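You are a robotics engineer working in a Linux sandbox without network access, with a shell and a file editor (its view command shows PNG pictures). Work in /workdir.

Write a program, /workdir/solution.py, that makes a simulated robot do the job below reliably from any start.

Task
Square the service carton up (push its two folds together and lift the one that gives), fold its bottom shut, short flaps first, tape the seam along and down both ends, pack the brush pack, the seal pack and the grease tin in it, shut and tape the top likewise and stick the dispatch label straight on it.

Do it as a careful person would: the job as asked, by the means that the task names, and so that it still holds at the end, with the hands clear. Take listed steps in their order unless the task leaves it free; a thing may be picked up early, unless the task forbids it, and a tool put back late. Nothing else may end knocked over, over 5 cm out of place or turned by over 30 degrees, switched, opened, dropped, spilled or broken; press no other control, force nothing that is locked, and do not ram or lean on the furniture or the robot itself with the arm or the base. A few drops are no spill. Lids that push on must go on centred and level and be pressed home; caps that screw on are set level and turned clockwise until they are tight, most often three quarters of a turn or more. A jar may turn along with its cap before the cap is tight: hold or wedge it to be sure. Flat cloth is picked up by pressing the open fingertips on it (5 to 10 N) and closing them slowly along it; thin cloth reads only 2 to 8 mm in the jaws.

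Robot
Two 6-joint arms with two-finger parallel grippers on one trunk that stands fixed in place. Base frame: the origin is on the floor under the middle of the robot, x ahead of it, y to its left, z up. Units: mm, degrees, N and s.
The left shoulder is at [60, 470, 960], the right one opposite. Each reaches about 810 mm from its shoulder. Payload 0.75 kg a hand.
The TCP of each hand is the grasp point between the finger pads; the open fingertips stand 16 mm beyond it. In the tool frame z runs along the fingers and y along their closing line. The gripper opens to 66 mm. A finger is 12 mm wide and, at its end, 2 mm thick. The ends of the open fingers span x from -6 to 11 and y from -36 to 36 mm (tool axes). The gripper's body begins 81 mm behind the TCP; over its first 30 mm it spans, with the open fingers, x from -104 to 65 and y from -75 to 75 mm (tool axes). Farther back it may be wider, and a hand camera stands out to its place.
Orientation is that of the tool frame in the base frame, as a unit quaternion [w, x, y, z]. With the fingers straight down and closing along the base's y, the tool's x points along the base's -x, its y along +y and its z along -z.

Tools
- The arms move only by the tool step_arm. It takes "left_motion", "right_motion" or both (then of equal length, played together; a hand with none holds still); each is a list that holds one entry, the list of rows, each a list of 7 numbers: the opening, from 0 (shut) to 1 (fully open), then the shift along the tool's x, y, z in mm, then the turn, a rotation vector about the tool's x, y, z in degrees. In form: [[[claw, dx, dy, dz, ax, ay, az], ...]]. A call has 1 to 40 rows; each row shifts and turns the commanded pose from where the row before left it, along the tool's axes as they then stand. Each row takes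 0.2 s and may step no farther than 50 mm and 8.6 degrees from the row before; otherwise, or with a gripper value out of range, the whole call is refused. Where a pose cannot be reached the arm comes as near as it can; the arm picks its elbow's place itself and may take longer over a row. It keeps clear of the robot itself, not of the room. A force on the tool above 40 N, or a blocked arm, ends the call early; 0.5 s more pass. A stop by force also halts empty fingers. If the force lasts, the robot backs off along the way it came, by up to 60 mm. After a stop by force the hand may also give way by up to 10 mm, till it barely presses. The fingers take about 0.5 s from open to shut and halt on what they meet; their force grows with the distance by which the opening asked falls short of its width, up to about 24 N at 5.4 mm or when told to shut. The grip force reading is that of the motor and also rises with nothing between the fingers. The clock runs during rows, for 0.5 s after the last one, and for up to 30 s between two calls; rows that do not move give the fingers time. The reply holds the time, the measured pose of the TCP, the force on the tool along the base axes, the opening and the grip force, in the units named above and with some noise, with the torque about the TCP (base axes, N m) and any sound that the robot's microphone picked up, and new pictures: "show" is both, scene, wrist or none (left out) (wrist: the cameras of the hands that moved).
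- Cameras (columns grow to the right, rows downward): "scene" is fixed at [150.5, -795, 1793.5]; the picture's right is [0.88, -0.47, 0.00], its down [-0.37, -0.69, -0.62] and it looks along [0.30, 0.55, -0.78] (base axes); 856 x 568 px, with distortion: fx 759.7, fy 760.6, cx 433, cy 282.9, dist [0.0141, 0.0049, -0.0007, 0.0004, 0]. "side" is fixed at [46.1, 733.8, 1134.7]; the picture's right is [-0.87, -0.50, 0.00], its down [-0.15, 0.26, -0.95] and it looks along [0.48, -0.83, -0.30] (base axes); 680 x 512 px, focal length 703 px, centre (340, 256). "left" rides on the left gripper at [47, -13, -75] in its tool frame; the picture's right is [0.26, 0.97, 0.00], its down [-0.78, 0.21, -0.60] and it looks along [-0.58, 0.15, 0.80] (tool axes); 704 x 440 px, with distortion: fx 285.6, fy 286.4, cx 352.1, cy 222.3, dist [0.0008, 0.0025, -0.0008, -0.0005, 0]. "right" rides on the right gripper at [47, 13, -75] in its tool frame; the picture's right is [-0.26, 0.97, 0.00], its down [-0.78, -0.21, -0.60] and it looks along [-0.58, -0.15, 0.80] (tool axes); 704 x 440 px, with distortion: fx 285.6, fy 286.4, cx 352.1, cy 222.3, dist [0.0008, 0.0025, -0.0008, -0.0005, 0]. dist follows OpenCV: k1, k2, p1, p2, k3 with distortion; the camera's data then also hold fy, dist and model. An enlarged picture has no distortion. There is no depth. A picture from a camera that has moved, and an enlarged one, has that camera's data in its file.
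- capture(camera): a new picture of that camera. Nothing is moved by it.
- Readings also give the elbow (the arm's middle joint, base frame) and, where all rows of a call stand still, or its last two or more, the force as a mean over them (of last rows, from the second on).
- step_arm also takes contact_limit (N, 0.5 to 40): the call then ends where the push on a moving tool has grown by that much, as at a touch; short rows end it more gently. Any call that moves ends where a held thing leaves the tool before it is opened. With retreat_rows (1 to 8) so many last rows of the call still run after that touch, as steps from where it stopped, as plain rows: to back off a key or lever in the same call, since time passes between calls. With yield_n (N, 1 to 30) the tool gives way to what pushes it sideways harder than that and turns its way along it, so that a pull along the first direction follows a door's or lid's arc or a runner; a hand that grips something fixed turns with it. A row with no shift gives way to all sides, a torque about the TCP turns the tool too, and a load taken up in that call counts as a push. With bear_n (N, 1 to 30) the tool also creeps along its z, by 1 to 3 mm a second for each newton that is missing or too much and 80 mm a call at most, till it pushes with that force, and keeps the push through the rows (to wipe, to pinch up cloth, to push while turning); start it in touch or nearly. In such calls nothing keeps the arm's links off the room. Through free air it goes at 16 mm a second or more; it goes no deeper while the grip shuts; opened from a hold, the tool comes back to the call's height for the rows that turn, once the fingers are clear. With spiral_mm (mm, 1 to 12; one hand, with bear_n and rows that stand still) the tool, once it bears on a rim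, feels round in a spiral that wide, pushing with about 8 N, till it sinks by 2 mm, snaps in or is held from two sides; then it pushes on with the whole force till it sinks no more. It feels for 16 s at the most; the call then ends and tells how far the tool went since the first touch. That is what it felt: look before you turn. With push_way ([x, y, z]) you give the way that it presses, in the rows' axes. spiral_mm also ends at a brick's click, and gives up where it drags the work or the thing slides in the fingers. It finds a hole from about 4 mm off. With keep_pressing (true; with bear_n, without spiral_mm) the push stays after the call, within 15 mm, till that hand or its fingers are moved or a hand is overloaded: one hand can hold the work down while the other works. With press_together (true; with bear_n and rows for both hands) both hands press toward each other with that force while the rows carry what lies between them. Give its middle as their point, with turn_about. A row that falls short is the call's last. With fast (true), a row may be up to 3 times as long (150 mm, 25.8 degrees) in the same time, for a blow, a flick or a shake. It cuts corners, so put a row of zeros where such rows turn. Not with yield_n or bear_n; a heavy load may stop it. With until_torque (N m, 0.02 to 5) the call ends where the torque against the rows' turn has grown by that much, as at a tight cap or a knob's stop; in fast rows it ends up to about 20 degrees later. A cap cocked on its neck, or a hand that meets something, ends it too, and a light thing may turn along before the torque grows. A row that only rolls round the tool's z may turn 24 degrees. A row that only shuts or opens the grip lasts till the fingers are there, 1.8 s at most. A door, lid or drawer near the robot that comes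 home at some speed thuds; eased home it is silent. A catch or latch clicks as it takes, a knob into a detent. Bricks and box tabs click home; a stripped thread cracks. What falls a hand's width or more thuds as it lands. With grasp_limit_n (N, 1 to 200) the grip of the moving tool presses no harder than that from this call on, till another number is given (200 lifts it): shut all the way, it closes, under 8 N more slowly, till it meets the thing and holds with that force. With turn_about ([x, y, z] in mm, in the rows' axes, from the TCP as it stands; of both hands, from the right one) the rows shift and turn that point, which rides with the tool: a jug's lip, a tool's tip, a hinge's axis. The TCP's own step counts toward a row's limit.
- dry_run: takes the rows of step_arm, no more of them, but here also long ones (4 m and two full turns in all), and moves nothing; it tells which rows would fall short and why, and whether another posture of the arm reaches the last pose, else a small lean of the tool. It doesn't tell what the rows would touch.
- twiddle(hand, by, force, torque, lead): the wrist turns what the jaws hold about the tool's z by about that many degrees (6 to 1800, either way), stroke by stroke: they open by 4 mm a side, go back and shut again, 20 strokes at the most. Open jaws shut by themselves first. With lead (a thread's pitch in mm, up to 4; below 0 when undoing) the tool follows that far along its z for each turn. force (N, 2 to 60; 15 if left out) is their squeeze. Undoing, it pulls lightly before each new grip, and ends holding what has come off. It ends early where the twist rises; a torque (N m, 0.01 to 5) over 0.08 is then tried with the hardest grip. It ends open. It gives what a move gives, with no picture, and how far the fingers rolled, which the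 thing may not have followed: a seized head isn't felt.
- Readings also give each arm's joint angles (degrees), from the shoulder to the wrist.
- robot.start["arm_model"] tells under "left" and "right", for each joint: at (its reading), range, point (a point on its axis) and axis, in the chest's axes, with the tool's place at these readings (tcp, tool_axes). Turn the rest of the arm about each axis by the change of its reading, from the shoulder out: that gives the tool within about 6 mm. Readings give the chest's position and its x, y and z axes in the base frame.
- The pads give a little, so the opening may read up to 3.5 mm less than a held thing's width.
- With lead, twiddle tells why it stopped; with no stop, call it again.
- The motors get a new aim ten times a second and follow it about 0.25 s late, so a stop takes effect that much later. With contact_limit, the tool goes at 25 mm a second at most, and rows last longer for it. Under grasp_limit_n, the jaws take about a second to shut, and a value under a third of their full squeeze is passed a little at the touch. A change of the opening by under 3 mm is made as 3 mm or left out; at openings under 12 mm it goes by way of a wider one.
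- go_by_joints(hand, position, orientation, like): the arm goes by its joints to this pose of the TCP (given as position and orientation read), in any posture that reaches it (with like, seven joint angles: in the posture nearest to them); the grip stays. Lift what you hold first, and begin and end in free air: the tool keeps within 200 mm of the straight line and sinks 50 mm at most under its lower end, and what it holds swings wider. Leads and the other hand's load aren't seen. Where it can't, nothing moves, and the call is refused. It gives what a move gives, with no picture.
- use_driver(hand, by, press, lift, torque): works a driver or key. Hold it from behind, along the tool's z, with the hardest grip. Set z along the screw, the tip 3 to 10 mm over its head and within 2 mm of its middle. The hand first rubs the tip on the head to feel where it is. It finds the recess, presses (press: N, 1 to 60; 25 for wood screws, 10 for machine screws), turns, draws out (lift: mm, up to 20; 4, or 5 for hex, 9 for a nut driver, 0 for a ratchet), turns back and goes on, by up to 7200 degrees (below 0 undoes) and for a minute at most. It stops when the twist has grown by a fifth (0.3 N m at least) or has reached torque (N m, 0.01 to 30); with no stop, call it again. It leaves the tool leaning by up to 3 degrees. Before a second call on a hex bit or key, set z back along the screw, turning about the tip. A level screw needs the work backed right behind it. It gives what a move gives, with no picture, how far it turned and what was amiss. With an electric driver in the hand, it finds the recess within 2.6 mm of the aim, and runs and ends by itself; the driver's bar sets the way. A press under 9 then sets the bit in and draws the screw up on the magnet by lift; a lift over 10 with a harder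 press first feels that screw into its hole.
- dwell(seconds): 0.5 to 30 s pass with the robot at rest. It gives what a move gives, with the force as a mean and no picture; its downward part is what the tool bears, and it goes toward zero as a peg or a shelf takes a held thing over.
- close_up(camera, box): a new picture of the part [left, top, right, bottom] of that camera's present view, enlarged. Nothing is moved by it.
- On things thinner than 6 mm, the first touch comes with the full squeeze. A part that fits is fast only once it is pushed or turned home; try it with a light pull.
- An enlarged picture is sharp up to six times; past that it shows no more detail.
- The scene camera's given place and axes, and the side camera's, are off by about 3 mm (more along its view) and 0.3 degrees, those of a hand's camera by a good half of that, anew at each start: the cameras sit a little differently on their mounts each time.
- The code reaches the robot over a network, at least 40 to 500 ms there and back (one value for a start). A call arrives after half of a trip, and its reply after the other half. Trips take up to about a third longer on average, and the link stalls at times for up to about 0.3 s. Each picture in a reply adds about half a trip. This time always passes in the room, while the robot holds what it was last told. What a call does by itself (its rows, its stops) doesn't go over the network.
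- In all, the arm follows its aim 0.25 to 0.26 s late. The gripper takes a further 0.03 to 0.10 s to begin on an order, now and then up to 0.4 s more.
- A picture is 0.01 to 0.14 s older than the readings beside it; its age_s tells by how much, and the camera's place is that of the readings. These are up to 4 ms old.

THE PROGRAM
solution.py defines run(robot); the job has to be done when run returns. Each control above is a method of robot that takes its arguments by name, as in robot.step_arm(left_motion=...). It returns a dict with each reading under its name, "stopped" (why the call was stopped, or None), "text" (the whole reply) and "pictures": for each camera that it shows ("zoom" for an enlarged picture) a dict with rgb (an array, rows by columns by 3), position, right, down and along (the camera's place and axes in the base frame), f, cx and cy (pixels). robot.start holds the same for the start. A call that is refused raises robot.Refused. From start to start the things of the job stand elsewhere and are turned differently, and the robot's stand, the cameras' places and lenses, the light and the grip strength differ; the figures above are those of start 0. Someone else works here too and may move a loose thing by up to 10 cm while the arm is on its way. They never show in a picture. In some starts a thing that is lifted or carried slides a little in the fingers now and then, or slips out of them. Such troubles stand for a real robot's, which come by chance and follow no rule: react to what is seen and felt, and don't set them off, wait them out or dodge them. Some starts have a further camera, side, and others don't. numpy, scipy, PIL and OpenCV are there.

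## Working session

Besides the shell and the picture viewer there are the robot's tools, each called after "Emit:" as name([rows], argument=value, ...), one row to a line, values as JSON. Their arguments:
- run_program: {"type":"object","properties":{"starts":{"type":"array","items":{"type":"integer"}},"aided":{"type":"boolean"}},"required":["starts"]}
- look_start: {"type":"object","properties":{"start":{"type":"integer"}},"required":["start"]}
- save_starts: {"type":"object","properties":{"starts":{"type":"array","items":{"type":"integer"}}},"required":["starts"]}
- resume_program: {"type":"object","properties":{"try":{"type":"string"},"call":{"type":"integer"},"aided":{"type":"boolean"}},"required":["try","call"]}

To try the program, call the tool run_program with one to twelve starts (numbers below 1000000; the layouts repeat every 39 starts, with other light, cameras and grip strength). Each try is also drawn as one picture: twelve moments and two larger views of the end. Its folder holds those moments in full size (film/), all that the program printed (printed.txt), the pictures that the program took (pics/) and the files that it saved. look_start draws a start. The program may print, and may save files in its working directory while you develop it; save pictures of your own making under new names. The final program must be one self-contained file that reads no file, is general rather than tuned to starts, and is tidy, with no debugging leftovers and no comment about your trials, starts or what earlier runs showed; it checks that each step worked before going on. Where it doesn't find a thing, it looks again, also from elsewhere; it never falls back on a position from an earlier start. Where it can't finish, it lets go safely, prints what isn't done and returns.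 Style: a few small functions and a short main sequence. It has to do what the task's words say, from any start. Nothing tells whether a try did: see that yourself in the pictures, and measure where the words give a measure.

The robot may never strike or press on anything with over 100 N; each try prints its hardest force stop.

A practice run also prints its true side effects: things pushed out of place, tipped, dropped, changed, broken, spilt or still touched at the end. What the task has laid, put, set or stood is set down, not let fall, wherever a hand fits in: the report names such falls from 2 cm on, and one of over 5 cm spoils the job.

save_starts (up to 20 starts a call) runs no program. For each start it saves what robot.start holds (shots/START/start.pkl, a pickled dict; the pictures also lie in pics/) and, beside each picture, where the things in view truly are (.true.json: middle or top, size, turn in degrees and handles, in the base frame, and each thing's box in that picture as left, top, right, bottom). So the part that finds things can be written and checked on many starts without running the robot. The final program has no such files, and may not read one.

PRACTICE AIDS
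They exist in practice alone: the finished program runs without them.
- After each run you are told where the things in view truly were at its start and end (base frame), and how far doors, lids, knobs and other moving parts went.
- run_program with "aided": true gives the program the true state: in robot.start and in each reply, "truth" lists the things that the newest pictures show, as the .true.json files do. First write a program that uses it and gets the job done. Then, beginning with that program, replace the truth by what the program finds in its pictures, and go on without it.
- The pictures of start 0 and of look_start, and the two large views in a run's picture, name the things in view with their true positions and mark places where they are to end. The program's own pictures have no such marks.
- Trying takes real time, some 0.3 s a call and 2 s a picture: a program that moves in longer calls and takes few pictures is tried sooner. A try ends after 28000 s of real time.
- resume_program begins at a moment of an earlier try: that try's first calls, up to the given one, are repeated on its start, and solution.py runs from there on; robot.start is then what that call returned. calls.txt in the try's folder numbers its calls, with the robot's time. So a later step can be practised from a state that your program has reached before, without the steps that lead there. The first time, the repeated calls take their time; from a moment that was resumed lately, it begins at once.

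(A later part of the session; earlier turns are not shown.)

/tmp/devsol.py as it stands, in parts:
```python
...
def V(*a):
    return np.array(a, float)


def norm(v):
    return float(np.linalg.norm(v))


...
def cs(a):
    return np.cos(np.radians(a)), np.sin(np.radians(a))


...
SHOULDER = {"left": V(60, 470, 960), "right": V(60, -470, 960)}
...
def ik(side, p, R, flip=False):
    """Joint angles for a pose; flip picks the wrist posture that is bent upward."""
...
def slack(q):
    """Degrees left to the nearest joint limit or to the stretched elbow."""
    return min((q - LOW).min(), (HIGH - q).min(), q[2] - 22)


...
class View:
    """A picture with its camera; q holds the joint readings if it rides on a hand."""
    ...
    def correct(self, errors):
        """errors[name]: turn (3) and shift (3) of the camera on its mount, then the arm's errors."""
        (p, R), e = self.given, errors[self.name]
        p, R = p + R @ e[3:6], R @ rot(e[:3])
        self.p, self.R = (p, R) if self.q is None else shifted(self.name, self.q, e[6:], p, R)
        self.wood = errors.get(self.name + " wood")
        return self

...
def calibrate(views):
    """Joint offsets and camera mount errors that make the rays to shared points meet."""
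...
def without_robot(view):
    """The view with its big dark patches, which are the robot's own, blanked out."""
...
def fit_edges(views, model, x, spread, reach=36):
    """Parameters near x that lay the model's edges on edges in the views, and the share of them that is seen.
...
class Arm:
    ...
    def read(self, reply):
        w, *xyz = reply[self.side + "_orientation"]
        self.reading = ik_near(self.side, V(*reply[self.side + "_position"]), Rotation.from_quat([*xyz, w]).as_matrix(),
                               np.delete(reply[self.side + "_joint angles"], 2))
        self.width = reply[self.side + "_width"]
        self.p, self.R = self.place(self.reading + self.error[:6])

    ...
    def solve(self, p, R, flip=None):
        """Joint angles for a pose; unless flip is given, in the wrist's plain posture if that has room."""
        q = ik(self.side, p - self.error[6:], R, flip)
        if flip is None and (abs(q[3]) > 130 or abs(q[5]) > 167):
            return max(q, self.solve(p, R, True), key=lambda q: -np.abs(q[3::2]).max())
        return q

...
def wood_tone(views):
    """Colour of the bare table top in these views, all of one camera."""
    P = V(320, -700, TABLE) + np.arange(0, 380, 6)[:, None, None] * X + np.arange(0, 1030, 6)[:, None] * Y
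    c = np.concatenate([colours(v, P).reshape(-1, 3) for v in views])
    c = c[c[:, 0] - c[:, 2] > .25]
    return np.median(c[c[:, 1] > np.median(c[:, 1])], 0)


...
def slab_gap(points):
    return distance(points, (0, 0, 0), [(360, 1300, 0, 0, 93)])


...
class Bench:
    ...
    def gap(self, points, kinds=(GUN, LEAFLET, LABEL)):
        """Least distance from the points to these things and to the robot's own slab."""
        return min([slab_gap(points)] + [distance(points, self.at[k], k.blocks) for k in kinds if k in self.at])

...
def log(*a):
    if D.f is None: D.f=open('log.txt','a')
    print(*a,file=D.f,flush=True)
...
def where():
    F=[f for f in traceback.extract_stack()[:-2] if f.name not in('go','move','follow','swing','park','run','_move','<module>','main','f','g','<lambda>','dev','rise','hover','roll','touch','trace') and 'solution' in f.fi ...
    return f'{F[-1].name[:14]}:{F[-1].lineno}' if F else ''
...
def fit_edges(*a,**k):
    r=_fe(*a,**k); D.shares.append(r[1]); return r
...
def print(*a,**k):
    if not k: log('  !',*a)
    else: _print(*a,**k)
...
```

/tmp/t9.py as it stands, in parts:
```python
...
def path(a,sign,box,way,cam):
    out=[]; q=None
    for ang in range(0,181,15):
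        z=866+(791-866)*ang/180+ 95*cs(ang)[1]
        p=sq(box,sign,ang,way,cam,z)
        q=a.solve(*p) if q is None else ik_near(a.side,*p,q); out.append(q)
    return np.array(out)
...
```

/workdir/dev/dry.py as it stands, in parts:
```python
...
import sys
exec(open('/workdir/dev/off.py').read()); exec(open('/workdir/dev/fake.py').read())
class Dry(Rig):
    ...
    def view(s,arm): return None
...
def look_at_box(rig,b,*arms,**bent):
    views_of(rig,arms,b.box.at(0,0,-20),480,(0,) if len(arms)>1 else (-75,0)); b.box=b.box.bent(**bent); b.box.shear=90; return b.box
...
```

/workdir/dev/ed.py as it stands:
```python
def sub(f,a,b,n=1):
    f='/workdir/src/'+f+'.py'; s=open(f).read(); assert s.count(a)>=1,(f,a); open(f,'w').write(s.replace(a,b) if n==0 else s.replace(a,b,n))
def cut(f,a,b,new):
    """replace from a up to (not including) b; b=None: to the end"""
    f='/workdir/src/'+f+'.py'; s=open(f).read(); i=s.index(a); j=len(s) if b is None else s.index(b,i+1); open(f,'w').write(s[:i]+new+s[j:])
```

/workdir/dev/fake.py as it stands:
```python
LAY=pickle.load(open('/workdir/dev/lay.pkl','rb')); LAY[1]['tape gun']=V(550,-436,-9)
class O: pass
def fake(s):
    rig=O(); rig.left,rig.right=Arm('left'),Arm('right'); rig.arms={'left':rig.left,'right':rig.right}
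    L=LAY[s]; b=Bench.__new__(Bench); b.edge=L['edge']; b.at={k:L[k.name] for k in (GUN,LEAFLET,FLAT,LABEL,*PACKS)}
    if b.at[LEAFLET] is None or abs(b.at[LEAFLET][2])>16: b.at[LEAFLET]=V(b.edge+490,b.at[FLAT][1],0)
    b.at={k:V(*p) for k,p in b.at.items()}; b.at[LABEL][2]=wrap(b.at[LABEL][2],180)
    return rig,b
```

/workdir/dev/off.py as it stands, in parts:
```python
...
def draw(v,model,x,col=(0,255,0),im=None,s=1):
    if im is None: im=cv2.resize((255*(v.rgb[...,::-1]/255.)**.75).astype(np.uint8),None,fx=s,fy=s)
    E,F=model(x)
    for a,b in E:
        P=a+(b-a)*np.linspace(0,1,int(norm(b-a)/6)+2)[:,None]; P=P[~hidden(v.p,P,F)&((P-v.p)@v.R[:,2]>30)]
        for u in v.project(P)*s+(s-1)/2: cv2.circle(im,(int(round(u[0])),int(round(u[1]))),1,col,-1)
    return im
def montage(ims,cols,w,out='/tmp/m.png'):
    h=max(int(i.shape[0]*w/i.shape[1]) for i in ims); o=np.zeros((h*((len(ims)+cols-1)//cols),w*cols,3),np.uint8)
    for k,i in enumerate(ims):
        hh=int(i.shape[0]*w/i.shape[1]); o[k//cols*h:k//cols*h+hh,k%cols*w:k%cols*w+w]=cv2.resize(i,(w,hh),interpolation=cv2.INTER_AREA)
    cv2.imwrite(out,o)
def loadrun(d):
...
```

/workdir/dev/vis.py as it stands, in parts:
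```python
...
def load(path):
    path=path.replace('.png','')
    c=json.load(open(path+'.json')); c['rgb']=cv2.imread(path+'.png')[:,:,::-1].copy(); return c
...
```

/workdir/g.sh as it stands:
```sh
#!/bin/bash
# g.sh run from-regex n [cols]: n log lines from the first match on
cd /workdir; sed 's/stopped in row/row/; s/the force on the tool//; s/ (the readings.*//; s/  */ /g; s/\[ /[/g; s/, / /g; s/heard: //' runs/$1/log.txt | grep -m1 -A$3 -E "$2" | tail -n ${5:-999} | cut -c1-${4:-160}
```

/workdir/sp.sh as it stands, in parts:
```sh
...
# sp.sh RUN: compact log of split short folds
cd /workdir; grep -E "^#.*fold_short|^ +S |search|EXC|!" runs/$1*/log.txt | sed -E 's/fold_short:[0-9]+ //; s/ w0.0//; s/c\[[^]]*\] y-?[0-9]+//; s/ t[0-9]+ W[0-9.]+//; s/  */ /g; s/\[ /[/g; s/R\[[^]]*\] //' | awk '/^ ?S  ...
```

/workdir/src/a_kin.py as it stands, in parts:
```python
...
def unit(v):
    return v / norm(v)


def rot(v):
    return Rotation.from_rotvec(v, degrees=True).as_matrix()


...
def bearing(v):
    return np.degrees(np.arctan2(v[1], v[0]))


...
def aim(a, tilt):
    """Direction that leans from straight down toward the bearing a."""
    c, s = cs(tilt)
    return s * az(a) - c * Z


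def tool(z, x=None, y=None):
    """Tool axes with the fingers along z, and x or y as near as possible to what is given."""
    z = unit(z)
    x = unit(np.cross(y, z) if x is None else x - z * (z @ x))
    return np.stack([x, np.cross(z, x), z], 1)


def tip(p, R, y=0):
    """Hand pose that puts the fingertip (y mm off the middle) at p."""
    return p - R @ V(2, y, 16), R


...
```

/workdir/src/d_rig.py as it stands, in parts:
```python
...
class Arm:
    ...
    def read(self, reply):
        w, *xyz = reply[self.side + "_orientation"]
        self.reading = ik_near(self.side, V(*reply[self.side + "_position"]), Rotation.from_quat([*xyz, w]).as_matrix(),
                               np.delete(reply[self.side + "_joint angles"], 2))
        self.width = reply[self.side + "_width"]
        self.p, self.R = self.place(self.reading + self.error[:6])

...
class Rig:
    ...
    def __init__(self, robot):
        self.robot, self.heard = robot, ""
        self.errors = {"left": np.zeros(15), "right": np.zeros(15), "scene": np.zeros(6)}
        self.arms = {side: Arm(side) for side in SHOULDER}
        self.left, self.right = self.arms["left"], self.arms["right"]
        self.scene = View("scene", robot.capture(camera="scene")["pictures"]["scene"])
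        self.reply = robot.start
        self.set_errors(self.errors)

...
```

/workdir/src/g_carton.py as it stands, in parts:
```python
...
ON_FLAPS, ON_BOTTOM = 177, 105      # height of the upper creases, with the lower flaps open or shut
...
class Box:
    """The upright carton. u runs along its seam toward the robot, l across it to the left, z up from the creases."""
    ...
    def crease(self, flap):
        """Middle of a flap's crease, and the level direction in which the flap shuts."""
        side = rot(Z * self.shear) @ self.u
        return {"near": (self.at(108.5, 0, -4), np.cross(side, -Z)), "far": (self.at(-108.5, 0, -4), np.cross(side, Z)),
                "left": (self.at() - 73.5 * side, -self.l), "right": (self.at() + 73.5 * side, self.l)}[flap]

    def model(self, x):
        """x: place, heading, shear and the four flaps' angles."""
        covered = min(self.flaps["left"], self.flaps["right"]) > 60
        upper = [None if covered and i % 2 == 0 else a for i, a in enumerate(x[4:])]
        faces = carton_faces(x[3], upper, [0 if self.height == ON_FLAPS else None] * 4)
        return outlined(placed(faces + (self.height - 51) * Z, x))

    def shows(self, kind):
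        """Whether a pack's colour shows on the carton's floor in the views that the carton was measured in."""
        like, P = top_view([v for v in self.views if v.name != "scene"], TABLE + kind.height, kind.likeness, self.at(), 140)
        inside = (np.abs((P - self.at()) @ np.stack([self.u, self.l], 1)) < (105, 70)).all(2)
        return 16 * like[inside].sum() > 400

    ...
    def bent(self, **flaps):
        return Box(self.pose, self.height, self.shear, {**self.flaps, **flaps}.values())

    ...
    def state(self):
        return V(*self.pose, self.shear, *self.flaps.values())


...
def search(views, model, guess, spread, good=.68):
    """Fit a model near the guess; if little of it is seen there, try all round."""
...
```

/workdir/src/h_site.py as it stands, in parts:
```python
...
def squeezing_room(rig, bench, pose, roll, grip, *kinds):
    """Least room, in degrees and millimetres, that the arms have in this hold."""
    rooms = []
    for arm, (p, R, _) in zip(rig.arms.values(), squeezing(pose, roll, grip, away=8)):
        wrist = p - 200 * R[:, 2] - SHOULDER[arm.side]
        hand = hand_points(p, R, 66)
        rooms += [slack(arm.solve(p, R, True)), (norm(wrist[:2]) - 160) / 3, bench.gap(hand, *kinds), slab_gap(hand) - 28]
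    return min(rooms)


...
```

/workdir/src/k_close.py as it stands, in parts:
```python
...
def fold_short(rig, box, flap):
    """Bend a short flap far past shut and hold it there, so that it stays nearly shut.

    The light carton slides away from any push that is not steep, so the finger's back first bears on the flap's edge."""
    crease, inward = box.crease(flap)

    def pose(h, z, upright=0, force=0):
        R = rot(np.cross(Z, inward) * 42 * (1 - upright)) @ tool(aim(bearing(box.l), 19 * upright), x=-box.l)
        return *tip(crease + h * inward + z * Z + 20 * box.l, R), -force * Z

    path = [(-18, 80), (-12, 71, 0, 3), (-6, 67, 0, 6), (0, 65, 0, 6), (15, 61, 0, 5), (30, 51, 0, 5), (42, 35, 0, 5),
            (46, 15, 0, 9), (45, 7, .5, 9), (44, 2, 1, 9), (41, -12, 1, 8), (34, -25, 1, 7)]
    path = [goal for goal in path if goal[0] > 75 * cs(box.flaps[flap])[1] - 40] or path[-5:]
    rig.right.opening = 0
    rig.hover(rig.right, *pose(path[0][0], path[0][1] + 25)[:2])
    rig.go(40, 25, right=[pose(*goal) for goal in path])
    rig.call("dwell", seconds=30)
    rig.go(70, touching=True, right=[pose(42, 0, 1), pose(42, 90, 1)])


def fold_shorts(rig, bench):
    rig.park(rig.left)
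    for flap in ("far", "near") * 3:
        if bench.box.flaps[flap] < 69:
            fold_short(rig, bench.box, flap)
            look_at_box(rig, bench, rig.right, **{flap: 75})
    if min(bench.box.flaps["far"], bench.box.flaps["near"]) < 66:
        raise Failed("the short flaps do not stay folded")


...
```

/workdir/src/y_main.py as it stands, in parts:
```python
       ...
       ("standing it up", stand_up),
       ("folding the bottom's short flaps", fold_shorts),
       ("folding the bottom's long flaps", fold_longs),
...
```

```bash
cd /workdir && cat > dev/replay.py <<'EOF'
exec(open('/workdir/dev/off.py').read())
import json,os
def replay(d):
    """views of a final run by picture number, calibrated anew"""
    st=pickle.load(open(glob.glob('/workdir/shots/*/start.pkl')[0],'rb')); M={}
    for s in SHOULDER:
        w,*xyz=st[s+'_orientation']; R=Rotation.from_quat([*xyz,w]).as_matrix(); c=View(s,st['pictures'][s])
        M[s]=(R.T@(c.p-V(*st[s+'_position'])),R.T@c.R)
    out={}
    for f in sorted(glob.glob(d+'/pics/*.png')):
        n,name=os.path.basename(f)[:-4].split('_')
        if name=='side' or n=='000': continue
        j=json.load(open(f[:-3]+'json')); j['rgb']=cv2.imread(f)[...,::-1]; name='scene' if name=='zoom' else name
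        v=View(name,j)
        if name!='scene':
            R=v.R@M[name][1].T; p=v.p-R@M[name][0]; q=ik(name,p,R,None)
            if abs(q[3])>130 or abs(q[5])>167: q=max(q,ik(name,p,R,True),key=lambda q:-np.abs(q[3::2]).max())
            v.q=q
        out[int(n)]=v
    sv=[out[k] for k in sorted(out)[1:18]]; e=calibrate(sv)
    for n in list(e): e[n+' wood']=wood_tone([v.correct(e) for v in sv if v.name==n])
    [v.correct(e) for v in out.values()]
    return out,e
EOF
cat > /tmp/t.py <<'EOF'
exec(open('/workdir/dev/replay.py').read())
W,e=replay('/workdir/runs/114_start261'); pickle.dump((W,e),open('/tmp/w261.pkl','wb'))
print(e['right'],e['left'])
box=Box((410,-175,169),ON_FLAPS); ims=[]
for ids,bent in(((227,229,233),{}),((248,251,253),dict(far=75)),((266,269,271),dict(near=75))):
    views=[W[i] for i in ids]; hoped=box.bent(**bent); spread=12,12,4,4,8,8,8,8
    x,share=search(views,hoped.model,hoped.state(),spread); print(ids,x,share)
    change=(hoped.state()-box.state())[4:]
    for k in np.linspace(0,1,int(np.ceil(np.abs(change).max()/27)),False):
        less=Box(x[:3],box.height,x[3],box.state()[4:]+k*change); f=fit_edges(views,less.model,less.state(),spread); print('  ',*f)
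        x,share=max((x,share),f,key=lambda f:f[1])
    box=Box(x[:3],box.height,x[3],x[4:]); ims+=[draw(v,box.model,x) for v in views]
montage(ims,3,430)
EOF
python3 /tmp/t.py
```

```text
[ 0.  -0.1 -0.  -2.   1.8  0.9  1.  -0.1  0.1 -2.8 -2.2 -2.3 -5.9 -0.6 -0.2] [ 0.1  0.   0.   0.1 -2.1  0.7 -1.1 -0.3 -0.3  2.9  1.8 -0.6  2.7  0.8  0.2]
(227, 229, 233) [ 404.9 -169.6  165.9   80.    -3.1   -2.3   -1.3   -5.7] 0.8137715179968701
(248, 251, 253) [ 407.2 -176.1  165.5   80.6   -2.1   -5.9   83.9   -2.1] 0.7568627450980392
   [ 407.6 -176.2  165.1   80.6   -2.5   -5.2   -1.9   -1. ] 0.7728918779099845
   [ 406.6 -176.7  165.4   81.    -2.1   -5.6   -2.4   -1.4] 0.7732919254658385
   [ 407.8 -176.2  165.3   80.3   -2.3   -5.5   44.4   -1.6] 0.7467157120336311
(266, 269, 271) [ 385.8 -177.5  162.    88.5   75.6   -4.4   -4.7   -3.4] 0.8244552058111381
   [ 384.4 -178.2  162.3   89.1    3.9   -5.1   -5.7   -2.9] 0.7226753670473083
   [ 384.7 -177.9  162.3   88.6    5.3   -5.3   -5.6   -3.5] 0.7295081967213115
   [ 385.2 -177.4  162.    88.7   75.9   -5.1   -5.3   -3.9] 0.7990226023213195
```

View /tmp/m.png

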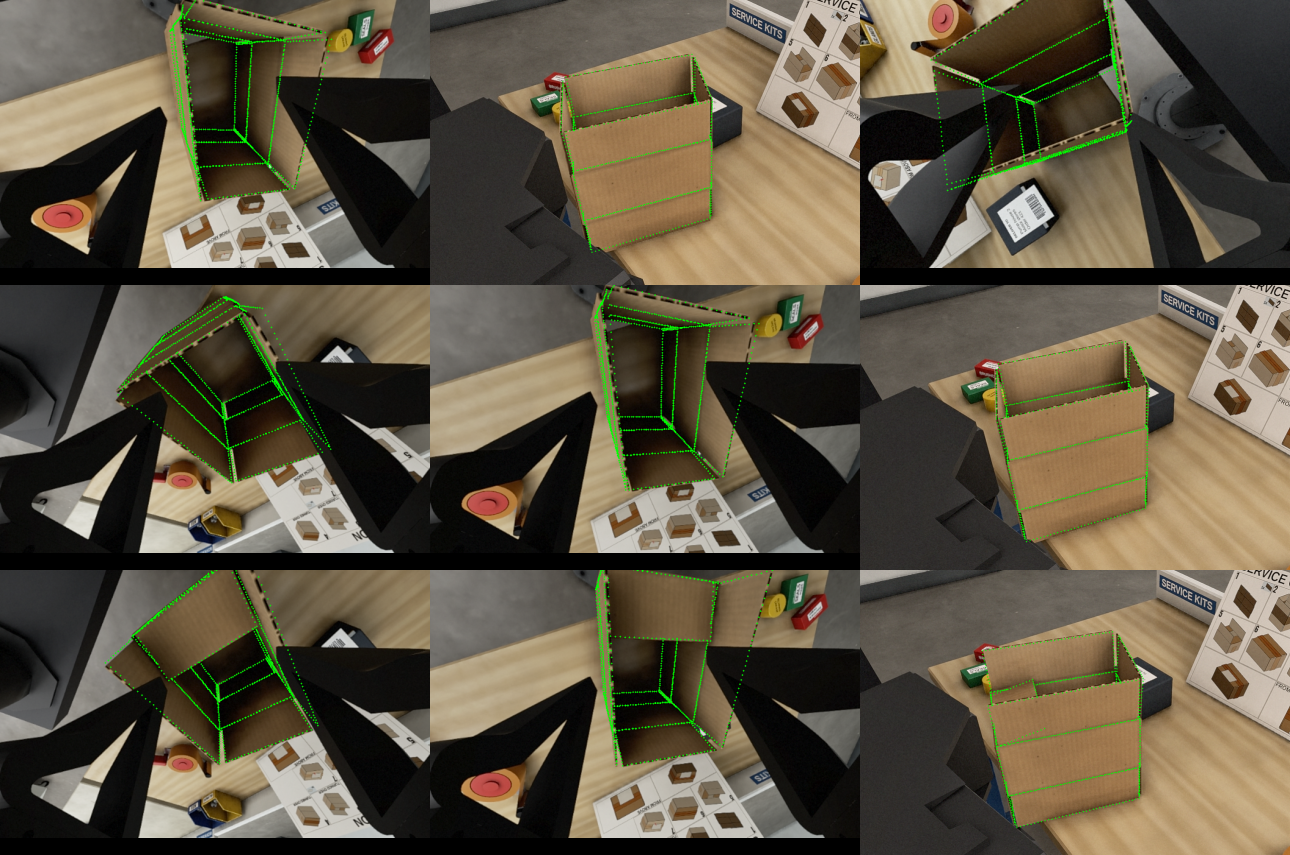

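```bash
cd /workdir && cat > /tmp/t.py <<'EOF'
exec(open('/workdir/dev/replay.py').read())
import os
def free_share(views,x,height,i,a):
    box=Box(x[:3],height,x[3],x[4:])
    def edge(y):
        s=box.state(); s[4+i]=y[0]; E,F=box.model(s)
        k=sum(3 if height==ON_FLAPS else 2 for j in range(i))+1
        return E[4*k+2][None]+y[1]*box.u+y[2]*Z,F
    return fit_edges(views,edge,(a,0,0),(5,1,1))
def groups(L):
    g=[]
    for v in L:
        if g and v.n-g[-1][-1].n>7: yield g; g=[]
        g.append(v)
    if g: yield g
out=[]
for d in sorted(glob.glob('/workdir/runs/*/views.pkl'))[::-1][int(sys.argv[1])::2][:22]:
    d=d[:-10]
    if not os.path.exists(d+'/log.txt'): continue
    import re
    rows=[]; n=0; h=ON_FLAPS; last=''
    for l in open(d+'/log.txt'):
        m=re.match(r'#(\d+) (\w+)',l)
        if m: n=int(m[1]); last=m[2]
        if '=== flip done' in l or '=== tin done' in l: h=ON_BOTTOM
        m=re.match(r'  > search \[([^\]]*)\] share',l)
        if m and last=='fold_short' and len(m[1].split())==8: rows.append((n,V(*map(float,m[1].split())),h,l))
    if not rows: continue
    L,seen,err=loadrun(d)
    for n,x,h,l in rows:
        vs=[v for v in L if v.n>n][:3]
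        if len(vs)<3 or [v.name for v in vs]!=['right','right','scene']: continue
        T=vs[-1].seen; tb=[T.get(f'{w} bottom flap',{}).get('now',np.nan) for w in('left','right')]; tt=[T.get(f'{w} top flap',{}).get('now',np.nan) for w in('left','right')]
        if min(tb)>88: h=ON_BOTTOM
        r=[[free_share(vs,x,h,i,a) for a in(0,75)] for i in(0,2)]
        print(os.path.basename(d),h,x[4::2],'true',V(*(tb if h==ON_FLAPS else tt)),'|',*[f'{f[0][0]:.0f}:{f[1]:.2f}' for q in r for f in q],flush=True)
EOF
(python3 /tmp/t.py 0 > /tmp/o0 2>&1 &  python3 /tmp/t.py 1 > /tmp/o1 2>&1; wait); cat /tmp/o0 /tmp/o1 | sed 's/  */ /g; s/_start/_/' | cut -c1-100 | head -90
```

```text
116_261 177 [ 1. 69.] true [75.1 -0. ] | 2:1.00 72:0.54 -2:0.69 70:1.00
116_261 177 [73. 70.] true [74.8 80.3] | -0:0.93 78:1.00 -3:0.71 71:1.00
110_218 177 [-0. 75.] true [76.5 0.1] | -0:0.78 75:0.74 -5:0.78 75:0.91
110_218 177 [75. 74.] true [76.4 78.7] | -2:0.59 75:1.00 -4:0.63 74:0.95
108_218 105 [ 0. 70.] true [ 0.9 70.1] | 0:0.69 75:0.54 -2:0.59 71:0.68
108_218 105 [80. 70.] true [80.7 69.8] | -3:0.57 76:0.68 9:0.69 71:0.68
106_218 177 [ 0. 76.] true [77.6 0. ] | 0:0.78 71:0.65 -0:0.53 75:0.95
106_218 177 [76. 75.] true [77.2 81.3] | -2:0.50 75:0.98 -5:0.63 75:0.93
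106_218 105 [ 0. 70.] true [ 0.9 70.2] | -0:0.69 73:0.58 -2:0.59 71:0.68
106_218 105 [80. 70.] true [82.7 69.8] | -3:0.53 76:0.68 8:0.69 70:0.68
102_136 177 [-1. 74.] true [78.4 -0. ] | -1:1.00 77:0.63 2:0.49 75:1.00
102_136 177 [72. 74.] true [77.8 80.3] | -1:0.42 74:1.00 -2:0.63 74:1.00
102_123 177 [-0. 75.] true [77.5 -0. ] | -1:1.00 74:0.86 -3:0.53 74:1.00
102_123 177 [76. 74.] true [77.1 80.5] | -2:0.48 79:0.98 -4:0.61 74:1.00
097_73 177 [-2. 72.] true [74.2 -0. ] | -2:1.00 75:0.68 -6:0.63 74:0.98
097_73 177 [75. 72.] true [74.1 81. ] | -2:0.65 73:1.00 8:0.59 73:1.00
097_73 105 [-3. 74.] true [-0. 73.4] | -2:1.00 74:0.73 11:0.76 74:1.00
097_73 105 [80. 71.] true [80.6 72.9] | 3:1.00 77:1.00 0:0.73 72:1.00
097_53 177 [-1. 75.] true [76.2 -0.1] | -2:1.00 78:0.77 -10:0.69 74:0.96
097_53 177 [74. 72.] true [75.9 81. ] | -1:0.50 76:1.00 -2:0.47 72:1.00
097_5 177 [-5. 75.] true [75.2 -0. ] | -5:1.00 72:0.63 2:0.59 74:1.00
097_5 177 [68. 74.] true [75.1 74.5] | -2:0.56 71:1.00 -5:0.69 75:1.00
097_5 177 [74. 74.] true [75. 78.2] | -5:0.53 76:1.00 -6:0.75 74:1.00
097_5 105 [-1. 71.] true [ 1. 73.8] | -0:1.00 73:0.69 -4:0.59 72:1.00
097_5 105 [81. 70.] true [83.5 73.3] | 3:0.55 80:1.00 -1:0.61 72:1.00
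097_48 177 [ 1. 75.] true [78.7 -0. ] | 1:1.00 75:0.78 1:0.43 76:1.00
097_48 177 [78. 78.] true [78.6 78.8] | -4:0.44 79:1.00 -5:0.51 76:1.00
097_48 105 [-2. 72.] true [-0. 71.4] | -1:1.00 72:0.78 -2:0.61 73:1.00
097_48 105 [86. 72.] true [84.9 70.9] | -3:0.78 85:1.00 -5:0.49 72:1.00
096_6 177 [-0. 74.] true [77.4 -0. ] | 0:1.00 76:0.82 4:0.84 73:1.00
096_6 177 [73. 78.] true [77.1 80.9] | 3:0.65 77:0.98 6:0.63 76:1.00
096_33 177 [-0. 69.] true [72. 0.1] | -0:1.00 75:0.68 2:0.71 69:0.98
096_33 177 [73. 70.] true [71.5 79.8] | -1:0.97 75:1.00 5:0.57 71:0.98
096_33 105 [-1. 71.] true [ 0.9 71.9] | -1:1.00 73:0.67 3:0.80 73:1.00
096_33 105 [75. 70.] true [81.2 71.5] | -3:0.84 76:1.00 1:0.76 71:1.00
096_19 177 [-0. 77.] true [80.1 1.2] | -0:1.00 79:0.88 4:0.82 76:0.98
096_19 177 [75. 77.] true [79.7 80.8] | -5:0.68 77:1.00 5:0.80 77:1.00
096_0 177 [-1. 76.] true [79. -0.] | -0:1.00 74:0.64 5:0.69 75:1.00
096_0 177 [75. 75.] true [78.8 80.4] | 1:0.91 77:1.00 10:0.82 76:1.00
096_0 105 [-2. 74.] true [ 1. 74.6] | -1:1.00 75:0.76 -9:0.67 75:1.00
096_0 105 [80. 72.] true [83.4 74.1] | 0:0.69 75:1.00 -20:0.59 72:1.00
095_19 177 [-1. 76.] true [79. -0.] | -1:1.00 77:0.61 -1:0.65 75:1.00
095_19 177 [75. 75.] true [78.6 79.3] | -3:0.56 76:0.97 3:0.80 75:1.00
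095_19 105 [-2. 71.] true [ 0.9 72.5] | -1:1.00 72:0.72 9:0.80 73:1.00
095_19 105 [79. 70.] true [83.2 72. ] | 0:0.90 78:1.00 0:0.71 71:1.00
095_0 177 [-1. 74.] true [77.3 -0. ] | -0:1.00 75:0.77 7:0.73 74:0.98
095_0 177 [76. 73.] true [76.9 80.8] | 2:0.83 81:1.00 8:0.82 74:1.00
092_7 177 [-0. 80.] true [74.6 0. ] | -0:1.00 74:0.68 4:0.59 80:0.90
092_7 177 [80. 71.] true [74.4 81.3] | -0:0.69 78:0.95 4:0.51 73:0.79
092_5 177 [-2. 83.] true [86.4 -1.1] | -2:1.00 75:0.69 2:0.51 80:0.84
092_5 177 [78. 75.] true [78.1 81.9] | -0:0.90 81:1.00 2:0.63 78:0.71
116_258 177 [ 0. 72.] true [21.5 -0. ] | 0:0.75 73:0.57 2:0.41 84:0.60
116_258 177 [78. 41.] true [21.5 81.2] | -2:0.50 77:0.83 1:0.55 77:0.61
116_258 177 [76. 76.] true [78.9 81. ] | -8:0.56 77:0.81 -8:0.61 76:0.81
109_218 105 [-1. 75.] true [ 1. 75.] | -1:0.67 74:0.62 5:0.75 75:0.69
109_218 105 [80. 75.] true [81.2 74.9] | -4:0.59 76:0.68 -1:0.73 75:0.69
102_141 177 [ 0. 80.] true [23.2 -0.1] | -0:1.00 75:0.78 -6:0.49 71:0.77
102_141 177 [79. -2.] true [23.1 80.6] | -2:0.56 79:1.00 -2:0.45 69:0.75
102_141 177 [78. 75.] true [76.4 80.5] | -5:0.49 79:1.00 2:0.47 74:1.00
102_141 105 [-3. 70.] true [-1.2 70. ] | -2:1.00 75:0.80 -5:0.65 71:1.00
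102_141 105 [83. 69.] true [82.8 69.5] | -2:0.59 78:1.00 -3:0.43 70:1.00
102_141 105 [81. 76.] true [82.7 76.7] | -5:0.69 76:1.00 -10:0.51 75:1.00
102_132 177 [-1. 71.] true [73.6 -0. ] | -1:1.00 81:0.73 -0:0.71 72:0.98
102_132 177 [77. 71.] true [73.3 79.9] | -3:0.41 77:1.00 2:0.78 71:1.00
097_8 177 [-1. 73.] true [76.3 -0. ] | -0:1.00 77:0.71 -3:0.55 73:0.98
097_8 177 [76. 72.] true [76. 80.2] | -1:0.56 78:1.00 2:0.63 73:1.00
097_8 105 [-0. 72.] true [ 0.9 73.9] | -0:1.00 75:0.77 -9:0.78 73:1.00
097_8 105 [82. 71.] true [84.3 73.5] | -4:0.76 77:1.00 -8:0.63 73:1.00
097_70 177 [-1. 76.] true [78. -0.] | -1:1.00 75:0.77 -2:0.57 76:1.00
097_70 177 [76. 75.] true [77.4 80.5] | 2:0.48 75:1.00 3:0.45 75:1.00
097_70 105 [-2. 71.] true [ 0. 71.4] | -2:1.00 74:0.71 -2:0.61 72:1.00
097_70 105 [82. 70.] true [84.2 71. ] | -3:0.61 76:1.00 -6:0.61 70:1.00
097_62 177 [-1. 69.] true [70.6 -0.1] | -0:1.00 78:0.48 3:0.53 69:1.00
097_62 177 [73. 69.] true [70.5 79.9] | -1:0.91 75:1.00 3:0.67 71:1.00
097_51 177 [-2. 77.] true [76.3 -0. ] | -2:1.00 75:0.61 6:0.55 76:0.98
097_51 177 [77. 73.] true [75.9 80.4] | -2:0.64 78:1.00 3:0.73 74:1.00
097_51 105 [ 1. 71.] true [ 1.1 72.3] | 1:1.00 76:0.67 7:0.71 72:1.00
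097_51 105 [81. 70.] true [83.5 71.9] | -8:0.78 82:1.00 7:0.71 71:1.00
097_49 177 [-7. 79.] true [76.5 -0. ] | -8:0.91 75:0.65 4:0.53 79:0.93
097_49 177 [ 74. -25.] true [76.3 80.1] | -3:0.77 75:1.00 6:0.57 73:1.00
097_49 177 [72. 74.] true [79.1 80. ] | -6:0.67 75:0.95 3:0.53 74:1.00
097_49 105 [-2. 70.] true [-0.1 71.9] | -2:1.00 74:0.90 4:0.45 71:1.00
097_49 105 [78. 69.] true [83.7 71.5] | -4:0.86 76:1.00 -7:0.47 70:1.00
097_49 105 [78. 78.] true [83.6 81.8] | -3:0.84 75:1.00 0:0.59 78:1.00
096_2 177 [-0. 77.] true [78.9 -0.4] | 0:1.00 75:0.64 3:0.49 76:1.00
096_2 177 [77. 77.] true [78.4 81.3] | -4:0.66 79:1.00 -1:0.55 77:1.00
096_2 105 [ 0. 70.] true [ 1.1 71.6] | -0:1.00 73:0.60 2:0.78 72:1.00
096_2 105 [82. 70.] true [82.1 71.1] | -3:0.76 81:1.00 -6:0.76 70:1.00
096_17 177 [-1. 74.] true [77.9 0.1] | -0:1.00 74:0.68 -5:0.71 74:1.00
096_17 177 [79. 73.] true [77.5 79.7] | 2:0.91 77:1.00 -16:0.67 74:1.00
```

```bash
cd /workdir && ./g.sh 116_start258 "=== stand done" 18 170 | grep -v ":1380"; grep -B4 "=== stand done" runs/116_start258/log.txt | grep search | cut -c1-150; echo;  ./g.sh 102_start141 "=== stand done" 8 170| grep -v ":1380";  grep -B4 "=== stand done" runs/102_start141/log.txt | grep search| cut -c1-150; grep -n "path = \[(" -A1 runs/102_start141/solution.py runs/097_start8/solution.py | cut -c30-200; grep -n "def tip" -A6 src/*.py; grep -n "def aim" -A4 src/*.py
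```

```text
=== stand done call=194 t=555
#196 fold_shorts:1387 L[132 725 1053] e[1 1 -9] F[3 5 2] w66.0 c[375 -112 866] y173 t90 W. B.,.,.,. T.,.,.,.
#200 fold_short:1381 R[422 -175 913] e[3 -2 9] F[-6 -4 14] w0.0 c[403 -118 883] y171 t92 W77 B31,0,-5,-2 T0,.,2,0
#202 fold_short:1383 R[412 -168 1017] e[1 3 -1] F[0 0 -4] w0.0 c[391 -102 866] y166 t90 W84 B22,0,-1,-2 T0,.,1,0
 > search [361. -175. 165. 85. 0. -4. 72. -2.] share 0.69 true [365. -174.5 166. ] c[391 -102 866] y166 t90 W. B.,.,.,. T.,.,.,. 
#214 fold_short:1381 R[289 -145 900] e[-3 -2 -4] F[2 -2 7] w0.0 c[383 -104 866] y164 t90 W87 B22,132,-1,-4 T.,0,1,0
#216 fold_short:1383 R[298 -147 1017] e[-1 -2 -2] F[0 1 -4] w0.0 c[376 -100 866] y164 t90 W87 B22,81,-1,-4 T.,0,1,0
 > search [348. -173. 164. 88. 78. -4. 41. -4.] share 0.68 true [352. -173. 164.] c[376 -100 866] y164 t90 W. B.,.,.,. T.,.,.,. 
#229 fold_short:1381 R[421 -181 897] e[-4 -5 -7] F[-3 0 6] w0.0 c[377 -102 866] y164 t90 W87 B128,81,-1,-4 T0,.,0,2
#231 fold_short:1383 R[418 -177 1016] e[1 -3 -3] F[0 0 -6] w0.0 c[385 -103 866] y164 t90 W87 B79,81,-1,-4 T0,.,0,1
 > search [357. -176. 164. 88. 76. -4. 76. -5.] share 0.69 true [361. -176. 164.] c[385 -103 866] y164 t90 W. B.,.,.,. T.,.,.,. 
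=== shorts done call=240 t=794
 > site_score 17 
#242 crease_long:1420 L[322 -81 1030] e[6 3 -20] F[-6 7 0] w40.0 c[385 -103 866] y164 t90 W87 B79,81,-1,-4 T.,0,0,1
  > search [ 343. -185.  174.   82.   -0.   -1.   -5.   -2.] share 0.70 true [ 349.5 -184.5  173. ] c[375, -112, 866] y173 t90 W77 B0,0,0,-2 T.,0,2,0 

=== stand done call=174 t=500
#176 fold_shorts:1355 L[137 726 1047] e[1 1 -14] F[3 7 2] w65.9 c[387 -101 866] y169 t90 W. B.,.,.,. T.,.,.,.
#178 fold_short:1348 R[475 -173 1040] e[0 2 -10] F[-6 -7 -2] w0.0 c[387 -101 866] y169 t90 W80 B0,0,-1,-3 T0,.,1,.
#179 fold_short:1348 R[476 -178 1026] e[2 -2 -4] F[1 3 2] w0.0 
#180 fold_short:1348 R[472 -173 1026] e[-2 2 -4] F[2 2 -3] w0.0 
#181 fold_short:1349 R[435 -168 906] e[0 -3 3] F[-3 -1 8] w0.0 c[432 -97 880] y158 t91 W85 B43,0,-2,-3 T0,.,2,-1
#183 fold_short:1351 R[428 -163 1021] e[0 -1 3] F[0 0 -4] w0.0 c[422 -90 866] y158 t90 W85 B23,0,-2,-3 T0,.,2,-1
 > search [383. -161. 160. 84. 0. -3. 80. -2.] share 0.82 true [387.5 -158.5 158. ] c[422 -90 866] y158 t90 W. B.,.,.,. T.,.,.,. 
#193 fold_short:1348 R[289 -97 1038] e[4 -2 -12] F[-7 -6 -3] w0.0 c[422 -90 866] y158 t90 W85 B23,0,-2,-3 T.,0,2,-1
  > search [ 357. -174.  169.   78.   -1.   -0.   -3.   -6.] share 0.89 true [ 359.5 -173.   169. ] c[387, -101, 866] y169 t90 W80 B0,0,-1,-3 T.,0,1,0
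:1344:    path = [(-18, 80), (-12, 71, 0, 3), (-6, 67, 0, 6), (0, 63, 0, 7), (15, 51, 0, 7), (30, 35, 0, 8), (44, 15, 0, 9),
-1345-            (45, 7, .5, 9), (44, 2, 1, 9), (41, -12, 1, 8), (34, -25, 1, 7)]

336:    path = [(-18, 80), (-12, 71, 0, 3), (-6, 67, 0, 6), (0, 63, 0, 7), (15, 51, 0, 7), (30, 35, 0, 8), (44, 15, 0, 9),
337-            (45, 7, .5, 9), (44, 2, 1, 9), (41, -12, 1, 8), (34, -25, 1, 7)]
src/a_kin.py:69:def tip(p, R, y=0):
src/a_kin.py-70-    """Hand pose that puts the fingertip (y mm off the middle) at p."""
src/a_kin.py-71-    return p - R @ V(2, y, 16), R
src/a_kin.py-72-
src/a_kin.py-73-
src/a_kin.py-74-# ---------------------------------------------------------------- arm kinematics
src/a_kin.py-75-
src/a_kin.py:56:def aim(a, tilt):
src/a_kin.py-57-    """Direction that leans from straight down toward the bearing a."""
src/a_kin.py-58-    c, s = cs(tilt)
src/a_kin.py-59-    return s * az(a) - c * Z
src/a_kin.py-60-
--
src/k_tape.py:54:    def aimed(self, view, turn):
src/k_tape.py-55-        """The view without the robot, and with its camera's place and aim set by the carton."""
src/k_tape.py-56-        def carton(x):
src/k_tape.py-57-            return [(P - view.p) @ rot(x[:3]).T + view.p + x[3:] for P in self.box.model(self.box.state())]
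src/k_tape.py-58-
```

```bash
cd /workdir && cat dev/ed.py d.sh /tmp/a.py | cut -c1-250; cat dev/dry.py | cut -c1-220 | head -50
```

```text
def sub(f,a,b,n=1):
    f='/workdir/src/'+f+'.py'; s=open(f).read(); assert s.count(a)>=1,(f,a); open(f,'w').write(s.replace(a,b) if n==0 else s.replace(a,b,n))
def cut(f,a,b,new):
    """replace from a up to (not including) b; b=None: to the end"""
    f='/workdir/src/'+f+'.py'; s=open(f).read(); i=s.index(a); j=len(s) if b is None else s.index(b,i+1); open(f,'w').write(s[:i]+new+s[j:])
#!/bin/bash
# d.sh starts..: offline dry pipeline on two cores; prints only lines with remarks
cd /workdir; echo "$@" | tr ' ' '\n' | xargs -P2 -n3 python3 dev/dry.py 2>&1 | sort -n | sed -E 's/ (stand|flip)\((1[0-9]|2[0-9])\)//g; s/ [0-9]+s$//' | cut -c1-230 | awk 'NF>1{print} NF==1{o=o" "$1} END{print "ok"o}'
import sys
exec(open('/workdir/dev/off.py').read()); exec(open('/workdir/dev/fake.py').read())
for s in map(int,sys.argv[1:]):
    rig,b=fake(s); b.end=440; t=time.time()
    for k in(FLAT,*PACKS): del b.at[k]
    site=choose_site(rig,b,ON_FLAPS); box=Box(site+V(10,5,-2),ON_FLAPS); up=Box(choose_site(rig,b,ON_BOTTOM,-160),ON_BOTTOM)
    rests=[V(x,y,175) for x in range(340,421,20) for y in (-130,-165,-195,-215) if x>b.edge+60]
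    plans=[(best_grip(rig,b,box.pose,r,(180,180+t),box.grip),best_grip(rig,b,r,up.pose,(180+t,180+2*t),up.grip)) for r in rests for t in(90,-90)]
    P=max(plans,key=lambda p:sorted(r for r,_ in p))
    print(s,int(b.edge),b.at[LABEL][:2].round().astype(int),site.astype(int),round(site_score(rig,b,Box(site,ON_FLAPS))),round(site_score(rig,b,box)),up.pose.astype(int),round(site_score(rig,b,up)),round(site_score(rig,b,Box(up.pose+V(18,0,1),ON_BOTT
# offline ideal pipeline: python3 dev/dry.py 0 1 2 ...
import sys
exec(open('/workdir/dev/off.py').read()); exec(open('/workdir/dev/fake.py').read())
class Dry(Rig):
    def __init__(s):
        s.heard=''; s.arms={k:Arm(k) for k in SHOULDER}; s.left,s.right=s.arms['left'],s.arms['right']; s.reply={'text':''}; s.rec=[]; s.want=0
        for a in s.arms.values():
            a.reading=PARK.copy(); a.p,a.R=a.place(PARK); a.anchor(); a.width=66
            def row(p,R,push,a=a,f=a.row):
                q0=a.q; r=f(p,R,push); fr=[x for x in traceback.extract_stack() if x.name not in SKIP][-1]
                s.rec.append((a.side,a.q.copy(),a.opening,np.abs(a.q-q0).max(),fr.name,s.arms[OTHER[a.side]].q.copy())); return r
            a.row=row
    def call(s,name,**k):
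        if name=='go_by_joints': s.arms[k['hand']].q=np.delete(k['like'],2)
        for a in s.arms.values(): a.reading=a.q.copy(); a.p,a.R=a.place(a.q)
        s.heard+='rip'
        return None
    def move(s,*a,**k):
        if k.get('contact_limit',99)<12:
            for h in SHOULDER:
                if h in k: A=s.arms[h]; k[h]=(A.p+unit(k[h][0]-A.p)*(14 if k['contact_limit']==10 else 10),k[h][1])
            Rig.move(s,*a,**k); return 'touch'
        return Rig.move(s,*a,**k)
    def grip(s,arm,width,force=200): arm.opening=width; arm.width=width or s.want
    def view(s,arm): return None
    def overview(s,*a): return None
import traceback
SKIP={'row','move','go','trace','follow','swing','rise','hover','park','roll','touch','<listcomp>','both','arc'}
def locate(b,rig,k,*arms):
    views_of(rig,arms,V(*b.at[k][:2],TABLE+k.height),500)
    rig.want=22 if k is GUN else k.blocks[0][1]; return b.at[k]
Pass.sight=lambda s:None; Bench.locate=locate; Bench.confirm=lambda *a:None; Box.taped=lambda s:True
def look_at_box(rig,b,*arms,**bent):
    views_of(rig,arms,b.box.at(0,0,-20),480,(0,) if len(arms)>1 else (-75,0)); b.box=b.box.bent(**bent); b.box.shear=90; return b.box
def look_at_tube(rig,b):
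    views_of(rig,(rig.left,rig.right),V(*b.tube[:2],TABLE+100),480); rig.want=4; return True
_pi=put_in; IN=set()
def put_in(rig,b,k): _pi(rig,b,k); IN.add(k)
Box.shows=lambda s,k:k in IN
STUCK.find=lambda *a:V(0,0,B.box.heading)
def attempt(rig,b,step,*a): return step(rig,b,*a)
NAMES='square stand shorts longs tape flip spread brush seal tin back shorts2 longs2 tape2 label'.split()
def dry(s,only=None):
    global B
    _,b=fake(s); b.end=LAY[s].get('end',440); b.tube=b.box=None; b.gun_home,b.gun_in_use=b.at[GUN],False; B=b; rig=Dry(); IN.clear(); o=f'{s}:'; t=time.time()
    for n,j in zip(NAMES,JOB):
        try: attempt(rig,b,*j[1:])
        except Failed as e: o+=f' {n} FAIL {e} {[f.name for f in traceback.extract_tb(e.__traceback__) if f.name not in SKIP][2:]}'; break
        R,rig.rec=rig.rec,[]; w=[]
        if R:
```

```bash
cd /workdir && python3 - <<'EOF'
exec(open('dev/ed.py').read())
sub('h_site','''        rooms += [slack(arm.solve(p, R, True)), (norm(wrist[:2]) - 160) / 3, bench.gap(hand, *kinds), slab_gap(hand) - 28]
''','''        rooms += [slack(arm.solve(p, R, True)), (norm(wrist[:2]) - 160) / 3, slab_gap(hand) - 28,
                  bench.gap(np.r_[hand, hand - 27 * R[:, 2]], *kinds)]
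''')
sub('g_carton','''    def shows(self, kind):''','''    def free_edge(self, flap, angle):
        """How much of a flap's free edge shows near this angle in the views that the carton was measured in, and where."""
        (crease, inward), faces = self.crease(flap), self.bent(**{flap: angle}).model(self.bent(**{flap: angle}).state())[1]

        def edge(x):
            c, s = cs(x[0])
            return crease + x[1] * (c * Z + s * inward) + np.cross(inward, Z) * V(-68, 68)[None, :, None], faces

        views = [without_robot(view) if view.name == "scene" else view for view in self.views]
        x, share = fit_edges(views, edge, (angle, 75), (5, 1))
        return share, x[0]

    def shows(self, kind):''')
EOF
cat > /tmp/t2.py <<'EOF'
s=open('/tmp/t.py').read()
s=s.replace("r=[[free_share(vs,x,h,i,a) for a in(0,75)] for i in(0,2)]","B=Box(x[:3],h,x[3],x[4:],vs); tr=dict(zip(('far','near'),tb if h==ON_FLAPS else tt[::-1]))\n        for f in('near','far'): print(os.path.basename(d)[:3]+os.path.basename(d)[9:],h,f,round(B.flaps[f]),round(tr[f]) if tr[f]==tr[f] else -99,*[f'{q:.2f} {a:.0f}' for q,a in [B.free_edge(f,a) for a in(B.flaps[f],0,22,44,75)]],flush=True)")
s=s[:s.index("        print(os.path.basename(d),h,x[4::2]")]
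exec(s)
EOF
(python3 /tmp/t2.py 0 > /tmp/o0 2>&1 &  python3 /tmp/t2.py 1 > /tmp/o1 2>&1; wait); cat > /tmp/s.py <<'EOF'
import numpy as np
R=[l.split() for f in('/tmp/o0','/tmp/o1') for l in open(f)]
m=[]
for r in R:
    est,tr=int(r[3]),int(r[4]); q=np.array(r[5:],float).reshape(-1,2)
    if tr>60: d=q[0,0]-max([s for s,a in q[1:4] if a<60]); m.append(d); bad=d<.05 or est<60
    else: d=max(q[1:4,0])-q[4,0]; bad=d<.17 or tr>10
    if bad: print(*r,'|',round(d,2))
print(len(R),len(m),np.percentile(m,[0,10,50]))
EOF
python3 /tmp/s.py
```

```text
116261 177 near 73 80 1.00 75 1.00 -0 0.57 11 0.98 66 1.00 78 | 0.0
108218 105 near 0 1 1.00 -1 1.00 -1 0.85 27 0.76 44 0.88 75 | 0.12
108218 105 near 80 81 1.00 80 0.71 -4 0.12 20 0.97 59 1.00 75 | 0.03
09773 105 near 80 81 1.00 80 0.98 2 0.98 3 0.88 64 1.00 75 | 0.02
09633 177 near 73 80 1.00 73 0.97 -2 0.43 25 0.93 59 1.00 75 | 0.03
0925 177 far 75 78 0.72 77 0.63 0 0.61 28 0.79 58 0.72 77 | -0.07
116258 177 far 72 22 0.79 72 0.59 1 1.00 19 0.94 44 0.74 83 | 0.26
116258 177 far 41 22 0.85 42 0.64 0 1.00 19 0.79 43 0.76 75 | 0.24
102141 177 far 80 23 0.86 84 0.51 6 1.00 20 0.79 44 0.80 83 | 0.2
102141 177 far -2 23 0.45 -4 0.47 -3 1.00 20 0.85 41 0.69 70 | 0.31
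09749 177 far -25 76 0.55 -24 0.57 6 0.78 27 0.67 39 1.00 72 | -0.23
09749 105 near -2 0 1.00 -2 1.00 -2 0.80 18 0.82 41 0.92 74 | 0.08
09749 105 near 78 84 1.00 78 0.86 -5 0.37 28 0.98 59 1.00 75 | 0.02
09749 105 near 78 84 1.00 78 0.86 -4 0.53 23 0.96 59 1.00 75 | 0.04
09517 177 near 74 81 0.98 74 0.97 1 0.45 14 0.98 68 1.00 75 | 0.01
0929 177 near 76 81 1.00 77 0.97 2 0.28 24 0.98 64 0.98 76 | 0.03
200 149 [-0.23   0.098  0.26 ]
```

```bash
cd /workdir && python3 - <<'EOF'
exec(open('dev/ed.py').read())
cut('g_carton','    def free_edge(self, flap, angle):','    def shows(self, kind):','''    def checked(self, flap):
        """The carton with a flap's angle put right, if its free edge shows much better elsewhere in those views."""
        (crease, inward), views = self.crease(flap), [without_robot(v) if v.name == "scene" else v for v in self.views]

        def fit(box):
            def edge(x):
                middle = crease + x[1] * (cs(x[0]) @ np.array([Z, inward]))
                return np.array([[middle + end * np.cross(inward, Z) for end in (-68, 68)]]), faces

            faces = box.model(box.state())[1]
            return fit_edges(views, edge, (box.flaps[flap], 75), (5, 1))

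        x, share = max((fit(self.bent(**{flap: angle})) for angle in (0, 22, 75)), key=lambda found: found[1])
        return self.bent(**{flap: x[0]}) if share > fit(self)[1] + .08 else self

''')
sub('k_close','''            look_at_box(rig, bench, rig.right, **{flap: 75})
''','''            bench.box = look_at_box(rig, bench, rig.right, **{flap: 75}).checked(flap)
''')
sub('k_close','''    crease, inward = box.crease(flap)

    def pose(h, z, upright=0, force=0):
        R = rot(np.cross(Z, inward) * 42 * (1 - upright)) @ tool(aim(bearing(box.l), 19 * upright), x=-box.l)
        return *tip(crease + h * inward + z * Z + 20 * box.l, R), -force * Z

    path = [(-18, 80), (-12, 71, 0, 3), (-6''','''    crease, inward = box.crease(flap)
    side = unit(box.l - (box.l @ inward) * inward)

    def pose(h, z, upright=0, force=0):
        R = rot(np.cross(Z, inward) * 42 * (1 - upright)) @ tool(aim(bearing(box.l), 19 * upright), x=-box.l)
        return *tip(crease + h * inward + z * Z + 20 * side, R), -force * Z

    path = [(-24, 80), (-18, 71, 0, 3), (-6''')
EOF
grep -n "def cs" -A3 src/a_kin.py; cat > /tmp/t.py <<'EOF'
exec(open('/workdir/dev/replay.py').read())
W,e=pickle.load(open('/tmp/w261.pkl','rb'))
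t=time.time()
print(Box((407.2,-176.1,165.5),ON_FLAPS,80.6,(-2,-6,83.9,-2),[W[i] for i in(248,251,253)]).checked('far').flaps,time.time()-t)
print(Box((385.8,-177.5,162),ON_FLAPS,88.5,(75.6,-4,-4,-3),[W[i] for i in(266,269,271)]).checked('near').flaps)
EOF
python3 /tmp/t.py; sed -i 's/^Box.shows=/Box.checked=lambda s,f:s\nBox.shows=/' dev/dry.py; ./d.sh $(seq 0 38)
```

```text
40:def cs(a):
41-    return np.cos(np.radians(a)), np.sin(np.radians(a))
42-
43-
{'near': -2, 'left': -6, 'far': np.float64(-3.1880197275990603), 'right': -2} 0.08612489700317383
{'near': 75.6, 'left': -4, 'far': -4, 'right': -3}
Still running in the background as job /tmp/bash_jobs.1000/422f34aa9524 (pid 24697).
```

```bash
cd /workdir; J=/tmp/bash_jobs.1000/422f34aa9524; cat $J/rc 2>/dev/null; cat $J/stdout | tail -30; pgrep -fa dry.py; cmp solution.py bak/final_114.py && echo same
```

```text
0
6: square(gap-3rpush_folds) stand(-3) flip(-1)
7: square(gap-3rpush_folds) stand(-2) flip(8)
8: stand(4)
10: stand(6) flip(6) seal(j5=2rput_in) tape2 FAIL the right arm cannot reach [ 156. -293.  933.] ['tape_seam', 'lay_tape', 'near_end']
11: square(gap1rpush_folds) stand(0)
13: square(gap-4rpush_folds) stand(-2)
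14: square(gap-7rpush_folds) stand(2)
15: stand(-2)
16: square(gap-3rpush_folds) stand(-2)
17: square(gap-3rpush_folds)
18: square(gap2loverbend)
19: square(gap-4rpush_folds) flip(gap-1lcarry 1)
20: stand(2)
21: square(gap-8rpush_folds)
23: flip(5)
25: stand(6)
26: stand(step24rstand_up 4)
27: stand(0)
28: square(gap2ltake) stand(-2)
29: square(gap-4rpush_folds)
30: stand(-2)
31: stand(step22rstand_up 6) seal(j5=2rput_in)
32: stand(-2)
33: square(gap-4rpush_folds) stand(2) flip(8)
34: stand(0)
35: stand(6)
36: square(gap-6rpush_folds) seal(j5=4rput_in)
37: square(gap2loverbend) flip(3) seal(j5=3rput_in)
38: stand(8)
ok 9: 12: 22: 24:
same
```

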